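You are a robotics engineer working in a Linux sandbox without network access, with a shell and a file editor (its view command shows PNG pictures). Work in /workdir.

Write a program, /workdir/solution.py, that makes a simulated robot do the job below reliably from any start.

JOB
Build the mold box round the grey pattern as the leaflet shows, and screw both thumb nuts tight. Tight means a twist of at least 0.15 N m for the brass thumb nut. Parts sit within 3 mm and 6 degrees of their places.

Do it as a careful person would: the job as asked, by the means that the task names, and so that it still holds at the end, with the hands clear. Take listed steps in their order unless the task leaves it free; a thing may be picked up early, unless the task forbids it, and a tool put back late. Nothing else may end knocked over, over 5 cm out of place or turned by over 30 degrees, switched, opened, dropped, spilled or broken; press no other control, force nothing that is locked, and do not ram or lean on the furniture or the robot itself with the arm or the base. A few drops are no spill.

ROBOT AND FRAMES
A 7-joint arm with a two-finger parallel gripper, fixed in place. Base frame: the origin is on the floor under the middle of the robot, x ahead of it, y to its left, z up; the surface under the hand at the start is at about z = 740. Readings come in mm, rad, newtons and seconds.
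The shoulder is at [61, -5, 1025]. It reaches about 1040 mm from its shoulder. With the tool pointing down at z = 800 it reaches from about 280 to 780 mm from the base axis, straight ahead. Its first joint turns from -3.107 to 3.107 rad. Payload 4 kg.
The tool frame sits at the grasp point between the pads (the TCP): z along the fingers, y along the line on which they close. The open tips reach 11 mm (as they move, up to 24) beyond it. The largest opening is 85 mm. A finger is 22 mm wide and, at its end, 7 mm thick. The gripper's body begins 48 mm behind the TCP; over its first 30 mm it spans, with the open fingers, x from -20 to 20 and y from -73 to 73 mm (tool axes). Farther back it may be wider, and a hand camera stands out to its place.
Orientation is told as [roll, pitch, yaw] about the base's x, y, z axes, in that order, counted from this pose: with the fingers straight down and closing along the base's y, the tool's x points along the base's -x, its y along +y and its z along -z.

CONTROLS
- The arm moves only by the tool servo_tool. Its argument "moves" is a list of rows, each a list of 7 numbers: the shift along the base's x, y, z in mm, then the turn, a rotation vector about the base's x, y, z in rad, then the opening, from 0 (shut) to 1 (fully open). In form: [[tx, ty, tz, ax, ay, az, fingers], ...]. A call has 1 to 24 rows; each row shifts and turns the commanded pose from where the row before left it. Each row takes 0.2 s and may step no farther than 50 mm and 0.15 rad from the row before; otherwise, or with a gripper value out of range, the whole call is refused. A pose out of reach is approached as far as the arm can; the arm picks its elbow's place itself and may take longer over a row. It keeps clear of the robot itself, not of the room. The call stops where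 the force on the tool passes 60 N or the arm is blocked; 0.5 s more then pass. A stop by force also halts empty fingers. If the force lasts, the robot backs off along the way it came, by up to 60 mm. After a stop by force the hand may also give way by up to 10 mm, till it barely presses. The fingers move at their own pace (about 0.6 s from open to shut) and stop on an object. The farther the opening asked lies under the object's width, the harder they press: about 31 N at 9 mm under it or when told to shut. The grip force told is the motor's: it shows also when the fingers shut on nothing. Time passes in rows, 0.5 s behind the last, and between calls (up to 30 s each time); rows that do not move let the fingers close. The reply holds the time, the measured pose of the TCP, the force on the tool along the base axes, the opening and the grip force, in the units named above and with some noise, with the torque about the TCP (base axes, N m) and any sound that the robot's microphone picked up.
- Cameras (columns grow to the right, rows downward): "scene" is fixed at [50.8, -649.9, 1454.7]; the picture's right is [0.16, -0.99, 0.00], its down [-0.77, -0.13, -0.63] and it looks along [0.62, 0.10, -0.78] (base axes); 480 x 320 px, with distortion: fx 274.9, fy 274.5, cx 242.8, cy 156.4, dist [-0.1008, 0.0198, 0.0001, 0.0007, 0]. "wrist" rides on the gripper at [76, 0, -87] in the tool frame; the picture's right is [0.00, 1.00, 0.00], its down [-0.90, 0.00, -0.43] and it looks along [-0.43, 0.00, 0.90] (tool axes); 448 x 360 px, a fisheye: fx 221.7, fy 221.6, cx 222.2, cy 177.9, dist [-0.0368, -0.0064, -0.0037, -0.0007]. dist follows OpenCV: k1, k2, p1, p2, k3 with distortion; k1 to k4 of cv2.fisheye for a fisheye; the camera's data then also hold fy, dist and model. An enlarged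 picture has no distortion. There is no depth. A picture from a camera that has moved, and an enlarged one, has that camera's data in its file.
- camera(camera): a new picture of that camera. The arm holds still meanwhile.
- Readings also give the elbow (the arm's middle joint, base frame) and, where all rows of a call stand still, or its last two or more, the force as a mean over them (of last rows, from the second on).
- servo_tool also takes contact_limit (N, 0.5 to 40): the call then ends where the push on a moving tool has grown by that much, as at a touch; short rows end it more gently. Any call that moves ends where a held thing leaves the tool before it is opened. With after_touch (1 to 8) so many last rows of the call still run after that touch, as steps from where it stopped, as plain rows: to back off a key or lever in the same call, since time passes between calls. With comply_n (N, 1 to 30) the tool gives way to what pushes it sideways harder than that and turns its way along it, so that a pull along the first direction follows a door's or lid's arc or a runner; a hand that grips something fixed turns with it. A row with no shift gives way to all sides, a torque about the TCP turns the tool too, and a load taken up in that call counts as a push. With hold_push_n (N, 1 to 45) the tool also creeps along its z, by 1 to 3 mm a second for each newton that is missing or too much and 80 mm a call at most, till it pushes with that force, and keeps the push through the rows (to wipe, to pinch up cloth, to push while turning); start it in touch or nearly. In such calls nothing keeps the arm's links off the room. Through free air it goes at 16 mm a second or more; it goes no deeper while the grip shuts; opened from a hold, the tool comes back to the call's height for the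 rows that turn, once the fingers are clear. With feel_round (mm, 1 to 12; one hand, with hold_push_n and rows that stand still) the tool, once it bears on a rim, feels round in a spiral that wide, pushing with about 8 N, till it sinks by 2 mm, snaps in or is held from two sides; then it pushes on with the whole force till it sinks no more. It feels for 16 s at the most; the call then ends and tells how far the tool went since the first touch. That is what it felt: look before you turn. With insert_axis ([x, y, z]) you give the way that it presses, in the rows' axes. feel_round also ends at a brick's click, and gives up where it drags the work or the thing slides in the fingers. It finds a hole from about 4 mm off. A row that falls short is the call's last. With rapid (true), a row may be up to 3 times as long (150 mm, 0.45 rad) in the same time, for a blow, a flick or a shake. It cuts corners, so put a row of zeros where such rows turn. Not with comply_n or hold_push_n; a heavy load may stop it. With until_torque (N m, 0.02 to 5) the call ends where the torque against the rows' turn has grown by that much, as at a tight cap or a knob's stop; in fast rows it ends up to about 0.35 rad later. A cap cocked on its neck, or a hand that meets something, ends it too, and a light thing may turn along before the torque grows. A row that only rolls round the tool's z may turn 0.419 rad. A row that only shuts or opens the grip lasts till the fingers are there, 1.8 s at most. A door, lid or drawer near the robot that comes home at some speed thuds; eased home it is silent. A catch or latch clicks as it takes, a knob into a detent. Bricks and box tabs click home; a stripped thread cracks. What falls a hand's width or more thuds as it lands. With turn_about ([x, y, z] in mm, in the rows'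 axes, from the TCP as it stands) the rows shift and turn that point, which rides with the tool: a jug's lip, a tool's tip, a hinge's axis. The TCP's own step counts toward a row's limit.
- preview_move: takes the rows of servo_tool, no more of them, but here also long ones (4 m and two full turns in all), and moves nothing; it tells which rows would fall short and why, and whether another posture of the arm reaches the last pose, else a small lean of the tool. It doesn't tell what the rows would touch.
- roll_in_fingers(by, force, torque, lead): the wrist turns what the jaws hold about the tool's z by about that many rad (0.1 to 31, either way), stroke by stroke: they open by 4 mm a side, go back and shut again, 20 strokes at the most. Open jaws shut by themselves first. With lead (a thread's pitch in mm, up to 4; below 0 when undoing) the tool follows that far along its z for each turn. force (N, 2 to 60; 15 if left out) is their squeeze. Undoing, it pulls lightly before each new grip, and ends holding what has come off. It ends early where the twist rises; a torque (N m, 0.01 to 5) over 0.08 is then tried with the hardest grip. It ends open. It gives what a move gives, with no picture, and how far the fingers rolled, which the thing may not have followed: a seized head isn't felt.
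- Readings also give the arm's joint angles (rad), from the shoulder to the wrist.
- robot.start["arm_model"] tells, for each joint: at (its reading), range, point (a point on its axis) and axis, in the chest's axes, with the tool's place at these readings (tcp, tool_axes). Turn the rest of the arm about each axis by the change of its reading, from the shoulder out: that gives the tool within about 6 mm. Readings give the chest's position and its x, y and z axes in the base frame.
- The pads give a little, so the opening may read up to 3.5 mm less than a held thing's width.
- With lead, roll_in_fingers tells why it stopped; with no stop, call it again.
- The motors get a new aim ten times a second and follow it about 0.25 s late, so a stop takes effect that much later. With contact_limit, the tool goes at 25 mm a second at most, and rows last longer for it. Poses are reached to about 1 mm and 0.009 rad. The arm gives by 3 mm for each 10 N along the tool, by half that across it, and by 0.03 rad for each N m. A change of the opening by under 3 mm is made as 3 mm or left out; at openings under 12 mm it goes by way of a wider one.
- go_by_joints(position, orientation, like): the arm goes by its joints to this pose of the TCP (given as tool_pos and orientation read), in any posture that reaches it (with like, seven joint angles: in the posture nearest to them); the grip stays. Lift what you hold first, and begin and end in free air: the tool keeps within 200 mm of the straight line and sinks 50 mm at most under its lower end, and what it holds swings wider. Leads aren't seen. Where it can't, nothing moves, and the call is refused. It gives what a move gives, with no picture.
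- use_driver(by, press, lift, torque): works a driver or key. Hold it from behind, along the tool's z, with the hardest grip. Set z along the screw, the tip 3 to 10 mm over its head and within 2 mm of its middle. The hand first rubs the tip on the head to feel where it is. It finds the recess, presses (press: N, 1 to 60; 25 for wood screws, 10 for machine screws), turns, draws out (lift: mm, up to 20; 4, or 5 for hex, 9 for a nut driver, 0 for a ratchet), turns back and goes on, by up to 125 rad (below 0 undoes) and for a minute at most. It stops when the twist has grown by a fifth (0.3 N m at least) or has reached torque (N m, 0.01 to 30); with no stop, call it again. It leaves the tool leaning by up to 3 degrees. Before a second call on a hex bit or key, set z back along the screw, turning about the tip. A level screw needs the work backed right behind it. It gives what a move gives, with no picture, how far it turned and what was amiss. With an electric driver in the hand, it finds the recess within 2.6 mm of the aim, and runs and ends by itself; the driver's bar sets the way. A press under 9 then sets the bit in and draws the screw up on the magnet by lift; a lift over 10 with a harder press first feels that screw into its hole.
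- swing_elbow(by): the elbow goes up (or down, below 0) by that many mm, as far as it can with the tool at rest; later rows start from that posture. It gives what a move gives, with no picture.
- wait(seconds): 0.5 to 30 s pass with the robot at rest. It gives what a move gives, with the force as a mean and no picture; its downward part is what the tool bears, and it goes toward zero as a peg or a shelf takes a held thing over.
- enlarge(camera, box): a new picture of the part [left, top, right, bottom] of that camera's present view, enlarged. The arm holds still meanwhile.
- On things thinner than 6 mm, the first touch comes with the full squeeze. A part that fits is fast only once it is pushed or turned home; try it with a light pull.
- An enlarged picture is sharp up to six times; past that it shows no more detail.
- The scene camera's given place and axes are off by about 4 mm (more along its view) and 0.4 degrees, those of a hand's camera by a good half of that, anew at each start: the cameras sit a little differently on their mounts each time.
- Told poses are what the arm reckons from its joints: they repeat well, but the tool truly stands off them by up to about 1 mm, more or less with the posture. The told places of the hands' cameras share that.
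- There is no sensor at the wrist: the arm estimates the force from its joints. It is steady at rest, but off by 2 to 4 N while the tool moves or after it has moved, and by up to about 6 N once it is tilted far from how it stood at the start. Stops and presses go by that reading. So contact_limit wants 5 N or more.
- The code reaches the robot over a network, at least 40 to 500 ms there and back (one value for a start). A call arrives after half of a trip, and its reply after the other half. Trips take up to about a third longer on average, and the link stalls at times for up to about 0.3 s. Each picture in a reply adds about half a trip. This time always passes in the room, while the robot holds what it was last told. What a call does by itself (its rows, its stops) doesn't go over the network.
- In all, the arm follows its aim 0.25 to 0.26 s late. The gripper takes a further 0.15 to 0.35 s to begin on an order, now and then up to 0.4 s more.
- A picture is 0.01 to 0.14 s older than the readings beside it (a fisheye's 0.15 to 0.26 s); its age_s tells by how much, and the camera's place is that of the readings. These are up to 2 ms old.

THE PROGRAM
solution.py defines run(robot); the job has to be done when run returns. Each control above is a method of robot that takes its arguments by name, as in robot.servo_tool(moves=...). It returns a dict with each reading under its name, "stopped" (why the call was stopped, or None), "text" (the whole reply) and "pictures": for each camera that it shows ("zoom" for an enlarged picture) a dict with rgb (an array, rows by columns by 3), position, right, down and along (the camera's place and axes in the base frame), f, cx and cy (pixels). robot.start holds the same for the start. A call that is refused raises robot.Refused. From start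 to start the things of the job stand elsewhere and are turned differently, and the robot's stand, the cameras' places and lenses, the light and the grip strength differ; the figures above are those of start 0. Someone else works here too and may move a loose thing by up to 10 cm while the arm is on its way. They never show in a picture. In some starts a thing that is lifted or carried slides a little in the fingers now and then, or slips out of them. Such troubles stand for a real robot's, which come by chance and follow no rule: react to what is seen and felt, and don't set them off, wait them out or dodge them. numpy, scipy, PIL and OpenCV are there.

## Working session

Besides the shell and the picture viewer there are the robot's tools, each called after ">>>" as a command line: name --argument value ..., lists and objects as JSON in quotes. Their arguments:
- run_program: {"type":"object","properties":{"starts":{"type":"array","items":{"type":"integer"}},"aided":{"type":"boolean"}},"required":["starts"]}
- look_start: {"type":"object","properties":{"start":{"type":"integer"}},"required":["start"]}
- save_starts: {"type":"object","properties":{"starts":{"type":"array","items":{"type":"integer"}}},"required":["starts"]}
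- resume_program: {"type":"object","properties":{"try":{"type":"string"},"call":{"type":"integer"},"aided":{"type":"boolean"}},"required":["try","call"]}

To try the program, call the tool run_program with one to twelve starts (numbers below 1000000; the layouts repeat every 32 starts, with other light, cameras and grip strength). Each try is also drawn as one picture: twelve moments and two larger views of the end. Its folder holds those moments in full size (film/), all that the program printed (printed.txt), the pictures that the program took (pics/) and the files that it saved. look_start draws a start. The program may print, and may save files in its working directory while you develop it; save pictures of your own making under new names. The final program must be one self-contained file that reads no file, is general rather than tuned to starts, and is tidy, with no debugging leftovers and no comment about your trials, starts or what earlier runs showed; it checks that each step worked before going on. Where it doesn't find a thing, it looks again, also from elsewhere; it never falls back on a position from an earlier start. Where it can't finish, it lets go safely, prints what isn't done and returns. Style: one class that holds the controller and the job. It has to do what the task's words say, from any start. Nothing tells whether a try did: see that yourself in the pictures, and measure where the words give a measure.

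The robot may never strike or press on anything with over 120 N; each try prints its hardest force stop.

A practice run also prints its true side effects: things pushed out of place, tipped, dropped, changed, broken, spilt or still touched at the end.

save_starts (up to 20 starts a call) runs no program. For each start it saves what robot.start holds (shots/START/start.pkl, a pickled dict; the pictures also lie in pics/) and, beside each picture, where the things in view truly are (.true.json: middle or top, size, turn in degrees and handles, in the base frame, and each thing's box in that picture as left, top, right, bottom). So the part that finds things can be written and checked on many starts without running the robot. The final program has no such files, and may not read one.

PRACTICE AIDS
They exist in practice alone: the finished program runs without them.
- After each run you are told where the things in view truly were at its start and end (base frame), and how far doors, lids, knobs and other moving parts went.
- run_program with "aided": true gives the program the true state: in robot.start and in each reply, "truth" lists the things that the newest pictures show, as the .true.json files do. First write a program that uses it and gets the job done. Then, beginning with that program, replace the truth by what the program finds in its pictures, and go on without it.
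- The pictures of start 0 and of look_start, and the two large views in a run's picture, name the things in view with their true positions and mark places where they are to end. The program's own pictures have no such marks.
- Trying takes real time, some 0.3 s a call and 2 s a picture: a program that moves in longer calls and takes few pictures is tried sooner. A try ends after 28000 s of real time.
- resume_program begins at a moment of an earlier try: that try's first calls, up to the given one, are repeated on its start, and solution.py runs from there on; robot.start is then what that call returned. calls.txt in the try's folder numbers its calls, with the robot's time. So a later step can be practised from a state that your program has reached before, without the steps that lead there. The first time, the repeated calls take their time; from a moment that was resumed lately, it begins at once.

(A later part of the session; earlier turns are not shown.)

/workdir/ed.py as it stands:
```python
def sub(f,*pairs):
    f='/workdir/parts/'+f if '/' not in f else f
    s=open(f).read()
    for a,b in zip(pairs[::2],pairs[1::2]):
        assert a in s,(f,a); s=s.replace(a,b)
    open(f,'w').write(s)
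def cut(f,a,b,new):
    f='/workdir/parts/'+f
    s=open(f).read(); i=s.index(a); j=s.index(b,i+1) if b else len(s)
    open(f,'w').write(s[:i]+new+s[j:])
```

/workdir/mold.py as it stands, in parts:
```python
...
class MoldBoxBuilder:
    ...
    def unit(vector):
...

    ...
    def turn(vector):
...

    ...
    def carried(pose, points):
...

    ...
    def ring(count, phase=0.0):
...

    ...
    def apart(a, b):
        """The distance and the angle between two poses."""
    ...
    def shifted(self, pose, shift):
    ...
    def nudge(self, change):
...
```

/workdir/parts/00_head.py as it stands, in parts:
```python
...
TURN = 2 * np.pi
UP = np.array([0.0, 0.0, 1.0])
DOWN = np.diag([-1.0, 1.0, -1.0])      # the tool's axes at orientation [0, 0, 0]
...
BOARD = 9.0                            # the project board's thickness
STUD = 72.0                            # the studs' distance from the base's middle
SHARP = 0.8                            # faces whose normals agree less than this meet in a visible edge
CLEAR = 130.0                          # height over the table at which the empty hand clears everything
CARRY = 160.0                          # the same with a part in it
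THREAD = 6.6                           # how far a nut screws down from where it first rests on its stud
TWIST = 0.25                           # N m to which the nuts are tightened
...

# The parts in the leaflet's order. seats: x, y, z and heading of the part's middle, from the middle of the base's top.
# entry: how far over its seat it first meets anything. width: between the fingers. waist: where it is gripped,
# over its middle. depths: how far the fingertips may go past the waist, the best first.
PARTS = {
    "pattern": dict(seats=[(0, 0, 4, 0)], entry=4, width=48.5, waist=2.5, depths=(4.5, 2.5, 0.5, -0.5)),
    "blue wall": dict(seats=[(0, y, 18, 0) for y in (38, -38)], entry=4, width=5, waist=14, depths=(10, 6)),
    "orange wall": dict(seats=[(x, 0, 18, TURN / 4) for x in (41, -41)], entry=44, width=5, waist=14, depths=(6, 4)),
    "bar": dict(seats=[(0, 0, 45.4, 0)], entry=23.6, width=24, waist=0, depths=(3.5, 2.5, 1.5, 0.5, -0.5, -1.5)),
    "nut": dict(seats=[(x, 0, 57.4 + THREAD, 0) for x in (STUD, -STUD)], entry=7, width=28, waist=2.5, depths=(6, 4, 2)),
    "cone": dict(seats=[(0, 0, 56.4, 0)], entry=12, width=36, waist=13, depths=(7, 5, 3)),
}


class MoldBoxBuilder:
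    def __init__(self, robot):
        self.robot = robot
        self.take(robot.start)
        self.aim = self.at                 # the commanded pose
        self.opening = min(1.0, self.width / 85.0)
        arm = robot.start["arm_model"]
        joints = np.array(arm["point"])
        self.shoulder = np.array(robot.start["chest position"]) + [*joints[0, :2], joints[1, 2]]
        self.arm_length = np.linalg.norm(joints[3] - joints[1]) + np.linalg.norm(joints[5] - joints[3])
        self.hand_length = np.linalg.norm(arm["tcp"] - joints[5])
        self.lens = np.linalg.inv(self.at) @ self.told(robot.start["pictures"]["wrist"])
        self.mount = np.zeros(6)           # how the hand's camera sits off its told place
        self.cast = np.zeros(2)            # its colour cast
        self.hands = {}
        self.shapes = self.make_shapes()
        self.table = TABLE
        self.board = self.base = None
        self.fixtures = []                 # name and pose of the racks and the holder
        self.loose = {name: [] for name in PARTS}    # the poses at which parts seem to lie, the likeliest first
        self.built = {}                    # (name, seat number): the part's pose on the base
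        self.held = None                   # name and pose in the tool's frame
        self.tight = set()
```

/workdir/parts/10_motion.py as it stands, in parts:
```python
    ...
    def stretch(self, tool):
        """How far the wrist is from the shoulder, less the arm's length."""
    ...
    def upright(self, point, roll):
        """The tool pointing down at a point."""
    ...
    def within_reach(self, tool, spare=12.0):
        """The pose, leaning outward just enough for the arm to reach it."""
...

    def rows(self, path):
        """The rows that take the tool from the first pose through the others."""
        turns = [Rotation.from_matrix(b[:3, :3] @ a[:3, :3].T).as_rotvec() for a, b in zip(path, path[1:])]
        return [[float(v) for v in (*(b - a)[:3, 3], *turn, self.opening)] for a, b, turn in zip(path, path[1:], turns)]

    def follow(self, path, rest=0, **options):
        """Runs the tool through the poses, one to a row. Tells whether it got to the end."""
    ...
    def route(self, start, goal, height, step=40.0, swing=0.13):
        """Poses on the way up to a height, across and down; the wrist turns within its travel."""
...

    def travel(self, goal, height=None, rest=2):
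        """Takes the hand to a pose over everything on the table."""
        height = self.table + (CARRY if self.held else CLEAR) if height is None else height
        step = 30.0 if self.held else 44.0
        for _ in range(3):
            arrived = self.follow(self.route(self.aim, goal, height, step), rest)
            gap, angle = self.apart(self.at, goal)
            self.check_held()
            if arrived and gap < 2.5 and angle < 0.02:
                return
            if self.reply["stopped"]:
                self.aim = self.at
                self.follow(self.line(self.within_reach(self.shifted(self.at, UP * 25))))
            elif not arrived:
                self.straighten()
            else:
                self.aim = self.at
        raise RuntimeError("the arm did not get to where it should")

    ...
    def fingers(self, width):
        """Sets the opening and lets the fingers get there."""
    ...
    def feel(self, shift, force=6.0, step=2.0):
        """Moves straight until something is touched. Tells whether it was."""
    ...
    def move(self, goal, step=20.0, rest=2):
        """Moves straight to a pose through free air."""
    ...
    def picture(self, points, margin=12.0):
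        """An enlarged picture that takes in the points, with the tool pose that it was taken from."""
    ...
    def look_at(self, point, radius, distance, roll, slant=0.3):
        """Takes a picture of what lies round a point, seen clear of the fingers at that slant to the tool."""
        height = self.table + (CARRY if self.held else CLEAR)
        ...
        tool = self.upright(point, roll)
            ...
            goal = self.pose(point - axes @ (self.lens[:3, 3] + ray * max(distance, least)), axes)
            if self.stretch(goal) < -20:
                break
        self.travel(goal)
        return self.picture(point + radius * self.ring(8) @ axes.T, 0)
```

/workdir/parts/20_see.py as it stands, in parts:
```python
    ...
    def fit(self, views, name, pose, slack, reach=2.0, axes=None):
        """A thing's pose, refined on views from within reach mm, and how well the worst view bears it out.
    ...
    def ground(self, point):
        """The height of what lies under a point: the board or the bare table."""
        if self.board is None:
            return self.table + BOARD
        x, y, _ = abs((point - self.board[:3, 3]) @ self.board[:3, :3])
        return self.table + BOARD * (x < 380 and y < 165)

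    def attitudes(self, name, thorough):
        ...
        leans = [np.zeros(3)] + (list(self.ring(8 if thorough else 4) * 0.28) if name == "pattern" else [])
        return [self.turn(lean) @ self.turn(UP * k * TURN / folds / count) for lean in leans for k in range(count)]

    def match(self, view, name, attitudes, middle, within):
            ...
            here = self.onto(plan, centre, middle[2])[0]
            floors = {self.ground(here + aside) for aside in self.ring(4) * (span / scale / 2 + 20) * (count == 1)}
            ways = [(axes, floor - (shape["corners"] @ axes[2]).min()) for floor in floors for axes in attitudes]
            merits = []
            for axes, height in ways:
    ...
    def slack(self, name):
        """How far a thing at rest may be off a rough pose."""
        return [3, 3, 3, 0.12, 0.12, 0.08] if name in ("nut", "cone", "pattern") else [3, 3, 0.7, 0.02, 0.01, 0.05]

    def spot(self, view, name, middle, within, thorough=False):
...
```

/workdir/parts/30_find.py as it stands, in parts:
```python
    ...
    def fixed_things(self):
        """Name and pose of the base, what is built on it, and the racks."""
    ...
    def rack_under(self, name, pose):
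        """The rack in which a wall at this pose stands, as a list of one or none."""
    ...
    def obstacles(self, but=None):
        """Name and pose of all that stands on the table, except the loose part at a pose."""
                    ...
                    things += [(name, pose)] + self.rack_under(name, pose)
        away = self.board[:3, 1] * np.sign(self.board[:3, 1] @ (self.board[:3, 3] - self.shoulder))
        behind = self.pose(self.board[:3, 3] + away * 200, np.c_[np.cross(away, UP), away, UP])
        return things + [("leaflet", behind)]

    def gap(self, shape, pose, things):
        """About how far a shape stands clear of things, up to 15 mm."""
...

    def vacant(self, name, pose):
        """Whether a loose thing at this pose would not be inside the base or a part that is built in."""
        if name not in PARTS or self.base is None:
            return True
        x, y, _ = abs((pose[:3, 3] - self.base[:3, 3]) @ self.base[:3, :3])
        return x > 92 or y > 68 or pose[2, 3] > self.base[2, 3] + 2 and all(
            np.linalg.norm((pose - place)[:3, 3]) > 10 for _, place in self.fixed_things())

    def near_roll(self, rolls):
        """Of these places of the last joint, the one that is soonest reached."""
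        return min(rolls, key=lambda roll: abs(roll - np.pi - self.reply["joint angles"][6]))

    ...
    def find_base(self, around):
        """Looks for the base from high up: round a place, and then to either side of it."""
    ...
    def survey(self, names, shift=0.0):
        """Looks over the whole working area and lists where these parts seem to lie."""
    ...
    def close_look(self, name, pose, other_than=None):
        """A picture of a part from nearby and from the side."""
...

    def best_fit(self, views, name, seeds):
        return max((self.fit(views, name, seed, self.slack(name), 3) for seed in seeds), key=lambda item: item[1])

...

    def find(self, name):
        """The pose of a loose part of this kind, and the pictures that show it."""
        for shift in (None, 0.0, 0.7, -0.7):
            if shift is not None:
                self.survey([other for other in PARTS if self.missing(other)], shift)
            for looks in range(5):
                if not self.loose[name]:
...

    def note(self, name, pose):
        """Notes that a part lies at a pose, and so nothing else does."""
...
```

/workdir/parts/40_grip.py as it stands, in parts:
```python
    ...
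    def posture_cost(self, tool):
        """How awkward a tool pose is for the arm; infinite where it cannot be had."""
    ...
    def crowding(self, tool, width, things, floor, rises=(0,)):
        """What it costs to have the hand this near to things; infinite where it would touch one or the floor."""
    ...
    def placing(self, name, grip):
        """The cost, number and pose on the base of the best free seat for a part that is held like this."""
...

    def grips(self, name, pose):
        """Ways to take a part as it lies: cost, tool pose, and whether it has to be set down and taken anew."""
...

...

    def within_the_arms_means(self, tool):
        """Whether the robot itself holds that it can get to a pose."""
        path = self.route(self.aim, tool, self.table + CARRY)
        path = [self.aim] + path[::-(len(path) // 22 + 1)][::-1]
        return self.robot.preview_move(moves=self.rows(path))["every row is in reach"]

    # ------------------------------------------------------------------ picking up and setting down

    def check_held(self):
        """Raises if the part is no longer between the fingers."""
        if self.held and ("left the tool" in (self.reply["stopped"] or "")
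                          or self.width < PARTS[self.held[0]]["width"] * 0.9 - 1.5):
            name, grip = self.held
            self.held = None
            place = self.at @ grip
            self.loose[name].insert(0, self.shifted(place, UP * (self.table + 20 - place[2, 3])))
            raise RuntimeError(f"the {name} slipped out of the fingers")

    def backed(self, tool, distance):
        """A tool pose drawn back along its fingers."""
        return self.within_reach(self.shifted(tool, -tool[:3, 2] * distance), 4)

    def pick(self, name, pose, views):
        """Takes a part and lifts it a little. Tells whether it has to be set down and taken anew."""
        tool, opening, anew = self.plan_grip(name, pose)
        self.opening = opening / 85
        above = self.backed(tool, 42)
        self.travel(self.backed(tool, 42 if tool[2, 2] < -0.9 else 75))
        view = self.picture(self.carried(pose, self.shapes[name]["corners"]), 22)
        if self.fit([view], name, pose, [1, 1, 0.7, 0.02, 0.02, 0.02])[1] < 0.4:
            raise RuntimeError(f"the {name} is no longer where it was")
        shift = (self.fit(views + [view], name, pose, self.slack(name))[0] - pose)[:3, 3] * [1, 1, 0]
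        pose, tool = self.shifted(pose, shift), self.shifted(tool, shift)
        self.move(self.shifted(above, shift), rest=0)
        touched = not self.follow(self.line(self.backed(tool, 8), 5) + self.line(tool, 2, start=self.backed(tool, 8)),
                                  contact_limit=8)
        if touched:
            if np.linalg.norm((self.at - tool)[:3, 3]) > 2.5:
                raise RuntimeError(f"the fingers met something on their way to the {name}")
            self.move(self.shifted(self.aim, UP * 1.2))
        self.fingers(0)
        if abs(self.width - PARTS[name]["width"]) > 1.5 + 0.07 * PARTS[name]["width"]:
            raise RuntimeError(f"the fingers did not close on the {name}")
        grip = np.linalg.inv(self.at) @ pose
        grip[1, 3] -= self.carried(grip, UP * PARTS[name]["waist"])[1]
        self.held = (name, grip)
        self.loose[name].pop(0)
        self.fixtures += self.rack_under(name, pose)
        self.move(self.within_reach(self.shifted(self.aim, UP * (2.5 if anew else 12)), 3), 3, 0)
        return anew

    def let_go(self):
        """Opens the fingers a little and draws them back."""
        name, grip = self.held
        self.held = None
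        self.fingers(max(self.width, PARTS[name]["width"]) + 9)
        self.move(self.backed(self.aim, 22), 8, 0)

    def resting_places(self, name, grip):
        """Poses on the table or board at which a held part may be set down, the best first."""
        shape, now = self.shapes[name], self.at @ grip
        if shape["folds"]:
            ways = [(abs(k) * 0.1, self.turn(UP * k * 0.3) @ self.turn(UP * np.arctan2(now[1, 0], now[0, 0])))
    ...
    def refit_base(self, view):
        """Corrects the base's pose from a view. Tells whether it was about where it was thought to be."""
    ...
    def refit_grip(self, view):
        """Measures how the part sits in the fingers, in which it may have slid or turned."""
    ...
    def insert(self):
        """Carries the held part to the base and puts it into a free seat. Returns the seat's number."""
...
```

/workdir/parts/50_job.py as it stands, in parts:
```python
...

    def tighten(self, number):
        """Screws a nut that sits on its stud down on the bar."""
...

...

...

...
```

View /tmp/a.png

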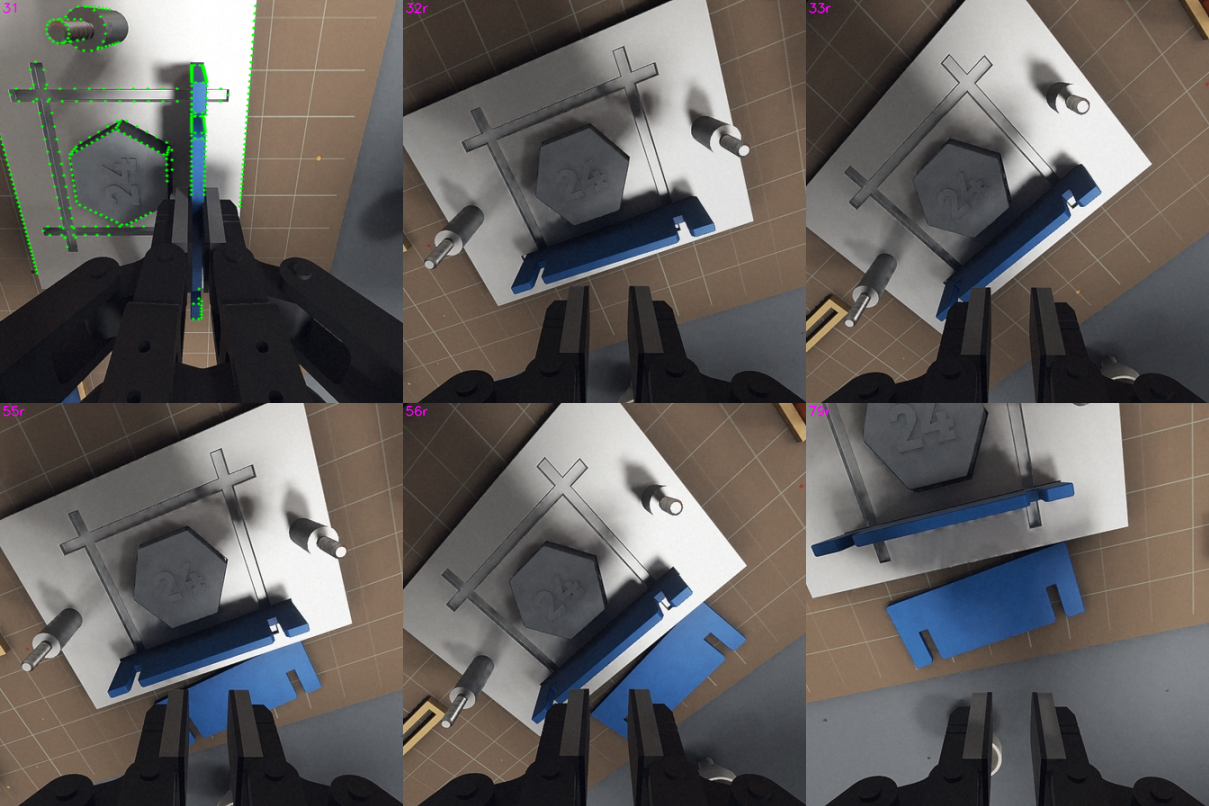

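```bash
cd /workdir && cp -r parts parts_v1 && python - <<'E'
from ed import *
cut('00_head.py','# The parts in the leaflet','class MoldBoxBuilder','''# The parts in the leaflet's order.
#   seats: x, y, z and heading of the part's middle, from the middle of the base's top
#   entry: how far over its seat it first meets anything
#   width, waist: its size along its y, by which it is put in, and the point that is then between the fingers
#   depths, asides: how far the fingertips may go past that point and stand beside it, the best first
#   across: the turn that takes its y to a second line by which it can be gripped, and its size along that
#   lies: the directions in it that may point up when it is not upright, and how many turns it then needs
WALL = dict(width=5, waist=(24, 0, 14), across=((TURN / 4, 0, 0), 44),
            lies={(1, 0, 0): 1, (0, 1, 0): 2, (0, 0, -1): 2})
PARTS = {
    "pattern": dict(seats=[(0, 0, 4, 0)], entry=4, width=48.5, waist=(0, 0, 2.5), depths=(4.5, 2.5, 0.5, -0.5),
                    asides=(0,), across=((0, 0, TURN / 4), 56), lies={(0, 1, 0): 1, (0, 0, -1): 2}),
    "blue wall": dict(WALL, seats=[(0, y, 18, 0) for y in (38, -38)], entry=4, depths=(10, 6), asides=(0, 12, -12)),
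    "orange wall": dict(WALL, seats=[(x, 0, 18, TURN / 4) for x in (41, -41)], entry=44, depths=(6, 4), asides=(0,)),
    "bar": dict(seats=[(0, 0, 45.4, 0)], entry=23.6, width=24, waist=(0, 0, 0), depths=(3.5, 2.5, 1.5, 0.5, -0.5, -1.5),
                asides=(0, 18, -18, 36, -36), across=((TURN / 4, 0, 0), 10), lies={(0, 0.71, 0.71): 1, (0, 1, 0): 2}),
    "nut": dict(seats=[(x, 0, 57.4 + THREAD, 0) for x in (STUD, -STUD)], entry=7, width=28, waist=(0, 0, 2.5),
                depths=(6, 4, 2), asides=(0,), lies={(0, 1, 0): 1, (0, 0, -1): 2}),
    "cone": dict(seats=[(0, 0, 56.4, 0)], entry=12, width=36, waist=(0, 0, 13), depths=(7, 5, 3), asides=(0,),
                 lies={(0, 0.91, 0.42): 1, (0, 1, 0): 1.2, (0, 0, -1): 2}),
}


''')
sub('00_head.py','''        self.held = None                   # name and pose in the tool's frame
''','''        self.astray = set()                # the kinds of which one may lie any way up
        self.held = None                   # name and pose in the tool's frame
        self.gripped = 0.0                 # the opening at which the fingers closed on it
''','''CLEAR = 130.0                          # height over the table at which the empty hand clears everything
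CARRY = 160.0                          # the same with a part in it
''','')
sub('10_motion.py','''    def travel(self, goal, height=None, rest=2):
        """Takes the hand to a pose over everything on the table."""
        height = self.table + (CARRY if self.held else CLEAR) if height is None else height
        step = 30.0 if self.held else 44.0
        for _ in range(3):
            arrived = self.follow(self.route(self.aim, goal, height, step), rest)
''','''    def headroom(self):
        """The height of the TCP at which the hand, with what it holds, clears everything on the table."""
        tops = [self.carried(poses[0], self.shapes[name]["corners"])[:, 2].max()
                for name, poses in self.loose.items() if poses]
        below = 0.0
        if self.held:
            below = np.linalg.norm(self.held[1][:3, 3]) + self.shapes[self.held[0]]["radius"]
            below = min(below, 55.0) if self.held[1][2, 2] < -0.95 and self.at[2, 2] < -0.95 else below
        return max(tops + [self.table + 90]) + max(below, 24.0) + 16

    def travel(self, goal, height=0.0):
        """Takes the hand to a pose over everything on the table."""
        for _ in range(3):
            arrived = self.follow(self.route(self.aim, goal, max(height, self.headroom()), 30 if self.held else 44), 2)
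''','''        height = self.table + (CARRY if self.held else CLEAR)
        ray =''','''        height = self.headroom()
        ray =''','''            if self.stretch(goal) < -20:
                break
        self.travel(goal)
''','''            goal = self.off_the_leaflet(goal)
            if self.stretch(goal) < -20:
                break
        self.travel(goal)
''','''    def rows(self, path):''','''    def leaflet(self):
        """The pose of the leaflet, which leans back behind the board; its y points away from the robot."""
        away = self.board[:3, 1] * np.sign(self.board[:3, 1] @ (self.board[:3, 3] - self.shoulder))
        return self.pose(self.board[:3, 3] + away * 200, np.c_[np.cross(away, UP), away, UP])

    def off_the_leaflet(self, tool):
        """The pose, drawn toward the robot just enough to keep the hand well clear of the leaflet."""
        if self.board is None:
            return tool
        _, y, z = self.carried(np.linalg.inv(self.leaflet()) @ tool, self.hand(85)["corners"]).T
        return self.shifted(tool, -self.leaflet()[:3, 1] * max(0.0, (y - 0.5 * z).max() + 35))

    def rows(self, path):''')
sub('20_see.py','''        """The height of what lies under a point: the board or the bare table."""
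        if self.board is None:
            return self.table + BOARD
        x, y, _ = abs((point - self.board[:3, 3]) @ self.board[:3, :3])
        return self.table + BOARD * (x < 380 and y < 165)
''','''        """The height of what lies under a point: the base, the board or the bare table."""
        if self.board is None:
            return self.table + BOARD
        x, y, _ = abs((point - self.board[:3, 3]) @ self.board[:3, :3])
        return self.base[2, 3] if self.over_base(point) else self.table + BOARD * (x < 380 and y < 165)

    def over_base(self, point):
        x, y, _ = abs((point - self.base[:3, 3]) @ self.base[:3, :3])
        return x < 88 and y < 64
''','''        return [self.turn(lean) @ self.turn(UP * k * TURN / folds / count) for lean in leans for k in range(count)]
''','''        rolls = [0]
        if name in self.astray and name == "pattern":
            leans += list(self.ring(12) * TURN / 4)
        elif name in self.astray:
            rolls = np.radians(range(-120, 121, 15) if thorough else (0, 55, -55, 90, -90))
        return [self.turn(UP * k * TURN / folds / count) @ self.turn(lean) @ self.turn([roll, 0, 0])
                for lean in leans for roll in rolls for k in range(count)]
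''','''            floors = {self.ground(here + aside) for aside in self.ring(4) * (span / scale / 2 + 20) * (count == 1)}
''','''            floors = {self.ground(here + aside) for aside in self.ring(4) * (span / scale / 2 + 20) * (count == 1)}
            floors = {min(floor, self.table + BOARD) for floor in floors} if name == "base" else floors
''','''        return [3, 3, 3, 0.12, 0.12, 0.08] if name in ("nut", "cone", "pattern") else [3, 3, 0.7, 0.02, 0.01, 0.05]
''','''        if name in ("nut", "cone", "pattern"):
            return [3, 3, 3, 0.12, 0.12, 0.08]
        return [3, 3, 3, 0.12, 0.05, 0.05] if name in self.astray else [3, 3, 0.7, 0.02, 0.01, 0.05]
''')
sub('30_find.py','''        away = self.board[:3, 1] * np.sign(self.board[:3, 1] @ (self.board[:3, 3] - self.shoulder))
        behind = self.pose(self.board[:3, 3] + away * 200, np.c_[np.cross(away, UP), away, UP])
        return things + [("leaflet", behind)]
''','''        return things + [("leaflet", self.leaflet())]
''')
cut('30_find.py','    def vacant(','    def near_roll','''    def vacant(self, name, pose):
        """Whether a loose thing can be at this pose: not inside the base or its built-in like, or behind the board."""
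        if name not in PARTS or self.board is None:
            return True
        if (pose - self.leaflet())[:3, 3] @ self.leaflet()[:3, 1] > -15:
            return False
        return not self.over_base(pose[:3, 3]) or pose[2, 3] > self.base[2, 3] + 1 and all(
            np.linalg.norm((pose - place)[:3, 3]) > 10 for other, place in self.fixed_things() if other == name)

''')
cut('30_find.py','    def best_fit(','    def find(','''    def refit_base(self):
        """Corrects the base's pose from a new picture. Tells whether it was about where it was thought to be."""
        view = self.picture(self.carried(self.base, self.shapes["base"]["corners"][4:8]), 12)
        pose, merit = max((self.fit([view], "base", self.base, [reach, reach, 0.15, 0.001, 0.001, 0.01 * reach], reach)
                           for reach in (1.5, 5, 10)), key=lambda item: item[1])
        if merit > 0.5:
            self.base = self.pose([*pose[:2, 3], self.base[2, 3]], self.turn(UP * np.arctan2(pose[1, 0], pose[0, 0])))
        return merit > 0.5

    def examine(self, name, guess):
        """The pose of the part that lies about at the guess, from two close pictures, and those; or None."""
        views, found = [], []
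        while len(views) < 2:
            views.append(self.close_look(name, guess, *views))
            on_base = self.over_base(guess[:3, 3])
            if on_base and len(views) == 1:
                place = np.linalg.inv(self.base) @ guess
                if not self.refit_base():
                    self.find_base(self.base[:3, 3])
                    return self.examine(name, self.base @ place) if self.refit_base() else None
                guess = self.base @ place
            seeds = [guess @ self.nudge([0, 0, z, roll, pitch, 0]) for z, roll, pitch in (
                (0, 0, 0), (4, 0, 0), (-4, 0, 0), (2, 0, 0.04), (2, 0, -0.04), (0, 0.1, 0), (0, -0.1, 0))]
            slack = [2, 2, 2, 0.06, 0.06, 0.03] if on_base else self.slack(name)
            found = [self.fit(views, name, seed, slack) for seed in seeds + [pose for pose, _ in found[:4]]]
            if not on_base or max(merit for _, merit in found) < 0.5:
                found += [self.fit(views, name, seed, self.slack(name), 3)
                          for seed, _ in self.spot(views[-1], name, guess[:3, 3], 27, True)[:4]]
            found = sorted((item for item in found if self.vacant(name, item[0])), key=lambda item: -item[1])
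            if not found or found[0][1] < (0.3, 0.43)[len(views) - 1]:
                return None
            guess = found[0][0]
        return guess, views

''')
sub('30_find.py','''            if shift is not None:
                self.survey(''','''            if shift is not None:
                self.astray.add(name)
                self.survey(''')
cut('40_grip.py','    def grips(','    def within_the_arms_means','''    def symmetries(self, name):
        folds = self.shapes[name]["folds"] or 24
        return [self.turn(UP * k * TURN / folds) for k in range(folds)]

    def lies(self, name, grip, width):
        """The ways in which a part held like this can be set down, the best first: cost, and its upward direction."""
        if name not in self.ups:
            self.ups[name] = np.unique([[0, 0, 0, 1]] + [
                [turns, *(axes @ self.unit(np.array(up, float))).round(6) + 0.0]
                for up, turns in PARTS[name]["lies"].items() for axes in self.symmetries(name)], axis=0)
        turns, ups = self.ups[name][:, 0], self.ups[name][:, 1:]
        rises = ups @ grip[:3, :3].T
        hand = (self.hand(width + 9)["corners"] + [0, 0, self.tip(width) - self.tip(width + 9)] - grip[:3, 3]) @ rises.T
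        room = hand.min(0) - (self.shapes[name]["corners"] @ ups.T).min(0)
        costs = 3 * turns + np.arccos(np.clip(-rises[:, 2], -1, 1)) + abs(rises[:, 1])
        return [(costs[k], ups[k]) for k in np.argsort(costs) if room[k] > 0.4 and rises[k, 2] < -0.54]

    def pinches(self, name, pose):
        """The tool's axes, in a part's own frame, with which it may be gripped; its width; the slant, or None across."""
        part, folds = PARTS[name], self.shapes[name]["folds"]
        plain = pose[2, 2] > 0.995 and (folds or self.stretch(self.upright(pose[:3, 3] + UP * 25, np.pi)) < -20)
        lines = [((0, 0, 0), part["width"])] + ([part["across"]] if "across" in part and not plain else [])
        for (line, width), axes, slant, flip in product(lines, self.symmetries(name)[:(folds or 24) // 2],
                                                        np.arange(-19, 21) * TURN / 40, (0, np.pi)):
            own = axes @ self.turn(line) @ self.turn([0, slant, 0]) @ DOWN @ self.turn(UP * flip)
            if (slant == 0 or not plain) and pose[2, :3] @ own[:, 2] < -0.54:
                yield own, width, (abs(slant) if width == part["width"] else None)

    def grips(self, name, pose, floor):
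        """Ways to take a part as it lies: cost, tool pose, width, and whether it can be put in from that grip."""
        part, folds = PARTS[name], self.shapes[name]["folds"]
        for own, width, slant in self.pinches(name, pose):
            waist = self.carried(pose, np.array(part["waist"]) * (np.clip(-3 * own[:, 2], -1, 1) if folds else 1))
            square, back = pose[:3, :3] @ own, UP * self.tip(width)
            for aside in part["asides"] if slant == 0 else (0, 4, -4, 7, -7, 9.5, -9.5):
                point = waist + square[:, 0] * aside
                for angle in np.arange(0, 0.36 if folds and slant == 0 else 0.001, 0.005):
                    axes = self.turn(self.unit(np.cross(point - self.shoulder, UP)) * angle) @ square
                    if self.stretch(self.pose(point - axes @ back, axes)) < (-14 if angle < 0.03 else -8):
                        break
                direct = slant is not None and slant <= (0 if folds else 0.72) and angle <= 0.13
                tool = self.pose(point - axes @ back, axes)
                cost = (self.posture_cost(tool) + 2 * angle + abs(aside) * (0.01 if slant == 0 else 0.03)
                        + 0.01 * abs(self.roll(tool) - np.pi - self.reply["joint angles"][6]))
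                low = self.carried(tool, self.hand(width)["corners"])[:, 2].min()
                for rank, depth in enumerate(part["depths"] if slant == 0 else (7, 5, 3, 1.5)):
                    if cost < np.inf and low + axes[2, 2] * depth > floor + 0.5:
                        deep = self.shifted(tool, axes[:, 2] * depth)
                        lies = [(0.8 * slant - 3,)] if direct else self.lies(name, np.linalg.inv(deep) @ pose, width)
                        if lies:
                            yield cost + 0.08 * rank + 3 + lies[0][0], deep, width, direct

    def plan_grip(self, name, pose):
        """The best way to take a part: cost, tool pose, width, opening, and whether it can be put in from that grip."""
        things = self.obstacles(pose) + self.rack_under(name, pose)
        lowest = self.carried(pose, self.shapes[name]["corners"])[:, 2].min()
        floor = self.table + BOARD
        if lowest < floor - 3:
            floor, things = self.table, things + [("board", self.board)]
        floor = np.clip(lowest, floor - 0.7, floor + 0.7)
        best, previews = (np.inf,), {}
        for cost, tool, width, direct in sorted(self.grips(name, pose, floor), key=lambda way: way[0]):
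            if cost >= best[0]:
                break
            attitude = tool[:3, :3].round(3).tobytes()
            if not previews.get(attitude, True):
                continue
            crowd, opening = min((self.crowding(tool, width + room, things, floor) + extra, width + room)
                                 for room, extra in ((13, 0), (7, 0.1)))
            if cost + crowd >= best[0] or self.gap(self.hand(opening), tool, [(name, pose)]) < 0.5:
                continue
            if attitude not in previews:
                previews[attitude] = self.within_the_arms_means(tool)
            if previews[attitude]:
                later = self.placing(name, np.linalg.inv(tool) @ pose)[0] if direct else 0
                way = (cost + crowd + min(0.5 * later, 4), tool, width, opening, direct and later < np.inf)
                best = min(best, way, key=lambda way: way[0])
        return best

''')
cut('40_grip.py','    def within_the_arms_means','    def backed','''    def within_the_arms_means(self, tool):
        """Whether the robot itself holds that it can get to a pose that leans."""
        if tool[2, 2] < -0.94:
            return True
        path = self.route(self.aim, tool, self.headroom())
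        path = [self.aim] + path[::-(len(path) // 22 + 1)][::-1]
        return bool(self.robot.preview_move(moves=self.rows(path)).get("every row is in reach"))

    # ------------------------------------------------------------------ picking up and setting down

    def check_held(self):
        """Raises if the part is no longer between the fingers."""
        if self.held and ("left the tool" in (self.reply["stopped"] or "") or self.width < 0.9 * self.gripped - 1.5):
            name, grip = self.held
            self.held = None
            place = self.at @ grip
            self.astray.add(name)
            self.loose[name].insert(0, self.shifted(place, UP * min(0, self.ground(place[:3, 3]) + 20 - place[2, 3])))
            raise RuntimeError(f"the {name} slipped out of the fingers")

''')
cut('40_grip.py','    def pick(','','''    def pick(self, name, pose, views):
        """Takes a part and lifts it a little. Tells whether it can be put in from that grip."""
        cost, *way = self.plan_grip(name, pose)
        if cost == np.inf:
            self.loose[name].append(self.loose[name].pop(0))
            raise RuntimeError(f"there is no room to grip the {name}")
        tool, width, opening, direct = way
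        self.opening = opening / 85
        above = self.backed(tool, 42)
        self.travel(self.backed(tool, 42 if tool[2, 2] < -0.9 else 75))
        view = self.picture(self.carried(pose, self.shapes[name]["corners"]), 22)
        if self.fit([view], name, pose, [1, 1, 0.7, 0.02, 0.02, 0.02])[1] < 0.35:
            raise RuntimeError(f"the {name} is no longer where it was")
        shift = (self.fit(views + [view], name, pose, self.slack(name))[0] - pose)[:3, 3] * [1, 1, 0]
        pose, tool = self.shifted(pose, shift), self.shifted(tool, shift)
        self.move(self.shifted(above, shift), rest=0)
        near = self.backed(tool, 8)
        if not self.follow(self.line(near, 5) + self.line(tool, 2, start=near), contact_limit=8):
            if np.linalg.norm((self.at - tool)[:3, 3]) > 2.5:
                raise RuntimeError(f"the fingers met something on their way to the {name}")
            self.move(self.shifted(self.aim, UP * 1.2))
        self.fingers(0)
        if abs(self.width - width) > 1.5 + 0.07 * width:
            raise RuntimeError(f"the fingers did not close on the {name}")
        grip = np.linalg.inv(self.at) @ pose
        grip[1, 3] = (np.linalg.inv(tool) @ pose)[1, 3]
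        self.held, self.gripped = (name, grip), self.width
        self.loose[name].pop(0)
        self.fixtures += self.rack_under(name, pose)
        self.move(self.within_reach(self.shifted(self.aim, UP * (12 if direct else 3)), 3), 3, 0)
        return direct

    def let_go(self):
        """Opens the fingers a little and draws them back; the part is noted where it is left."""
        name, grip = self.held
        self.held = None
        self.note(name, self.at @ grip)
        self.fingers(self.gripped + 9.5)
        self.move(self.backed(self.aim, 22), 8, 0)

    def resting_places(self, name, grip):
        """Poses on the table or board at which a held part may be set down, the best first."""
        shape, now = self.shapes[name], self.at @ grip
        spots = now[:3, 3] + np.c_[np.indices((31, 31)).T.reshape(-1, 2) - 15, np.zeros(961)] * 20
        x, y, _ = abs((spots - self.board[:3, 3]) @ self.board[:3, :3]).T
        radius = np.linalg.norm((spots - self.shoulder)[:, :2], axis=1)
        spots = spots[(x < 330) & (y < 290) & (radius > 430) & (radius < 725)]
        places = []
        for cost, up in self.lies(name, grip, self.gripped)[:2]:
            level = Rotation.align_vectors(UP, now[:3, :3] @ up)[0].as_matrix() @ now[:3, :3]
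            for spot, swing in product(spots, np.arange(-7, 9) * TURN / 16):
                place = self.pose([*spot[:2], self.ground(spot) - (shape["corners"] @ up).min()],
                                  self.turn(UP * swing) @ level)
                places.append((cost + np.linalg.norm((spot - now[:3, 3])[:2]) / 300 + 0.05 * abs(swing)
                               + self.posture_cost(place @ np.linalg.inv(grip)), place))
        return [place for cost, place in sorted(places, key=lambda item: item[0]) if cost < np.inf]

    def choose_rest(self, name, grip):
        """A free place for the held part from which it can be taken well, or None."""
        shape, things, tried = self.shapes[name], self.obstacles() + [("board", self.board)], []
        for place in self.resting_places(name, grip):
            tool, floor = place @ np.linalg.inv(grip), self.ground(place[:3, 3])
            around = self.carried(place, shape["corners"][::3])[:, None] * [1, 1, 0] + self.ring(4) * 12
            if (any(max(np.array(self.apart(place, other)) / (70, 0.6)) < 1 for _, other in tried)
                    or any(self.ground(point) != floor for point in around.reshape(-1, 3))
                    or self.gap(shape, place, things[:-1]) < 14
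                    or self.crowding(self.shifted(tool, UP * 2), self.gripped + 13, things[:-1], floor) > 0
                    or self.gap(self.hand(self.gripped + 13), tool, things[-1:]) < 0.3):
                continue
            turns = self.ups[name][np.argmax(self.ups[name][:, 1:] @ place[2, :3]), 0]
            tried.append((self.plan_grip(name, place)[0] if self.within_the_arms_means(tool) else np.inf, place))
            if tried[-1][0] < 1.5 + 3.5 * turns or len(tried) == 16:
                break
        cost, place = min(tried, key=lambda item: item[0], default=(np.inf, None))
        return place if cost < np.inf else None

    def set_down(self):
        """Sets the held part down, as nearly upright as its grip allows."""
        name, grip = self.held
        place = self.choose_rest(name, grip)
        if place is None:
            raise RuntimeError(f"there is no room to set the {name} down")
        shape, things, tool = self.shapes[name], self.obstacles(), place @ np.linalg.inv(grip)
        low = self.line(self.shifted(tool, UP * 3), 6, 0.04)
        if all(self.carried(step @ grip, shape["corners"])[:, 2].min() > self.table + BOARD + 1.5 and min(
                self.gap(shape, step @ grip, things), self.gap(self.hand(self.width), step, things)) > 4 for step in low):
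            self.move(low[-1], 6, 0)
        else:
            self.travel(self.within_reach(self.shifted(tool, UP * 25), 3),
                        self.table + 105 + np.linalg.norm(grip[:3, 3]) + shape["radius"])
            self.refit_grip()
            tool = place @ np.linalg.inv(self.held[1])
            self.move(self.within_reach(self.shifted(tool, UP * 15), 3), 5)
        self.feel(UP * (tool[2, 3] - 4 - self.aim[2, 3]), 5.5, 1.5)
        self.check_held()
        self.let_go()
''')
cut('50_job.py','','    def tighten(','')  if False else None
s=open('parts/40_grip.py').read()
E
grep -n "def " parts/40_grip.py; grep -n "def \|# ---" parts_v1/40_grip.py | tail -12
```

```text
4:    def seat(self, name, number):
9:    def posture_cost(self, tool):
18:    def crowding(self, tool, width, things, floor, rises=(0,)):
26:    def placing(self, name, grip):
43:    def symmetries(self, name):
47:    def lies(self, name, grip, width):
60:    def pinches(self, name, pose):
71:    def grips(self, name, pose, floor):
95:    def plan_grip(self, name, pose):
122:    def within_the_arms_means(self, tool):
132:    def check_held(self):
142:    def backed(self, tool, distance):
146:    def pick(self, name, pose, views):
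178:    def let_go(self):
186:    def resting_places(self, name, grip):
203:    def choose_rest(self, name, grip):
222:    def set_down(self):
106:    def backed(self, tool, distance):
110:    def pick(self, name, pose, views):
139:    def let_go(self):
146:    def resting_places(self, name, grip):
168:    def set_down(self):
194:    # ------------------------------------------------------------------ putting a part in
196:    def refit_base(self, view):
204:    def refit_grip(self, view):
219:    def size_up(self):
228:    def lower(self, goal):
243:    def insert(self):
251:            def goal(rise=0.0):
```

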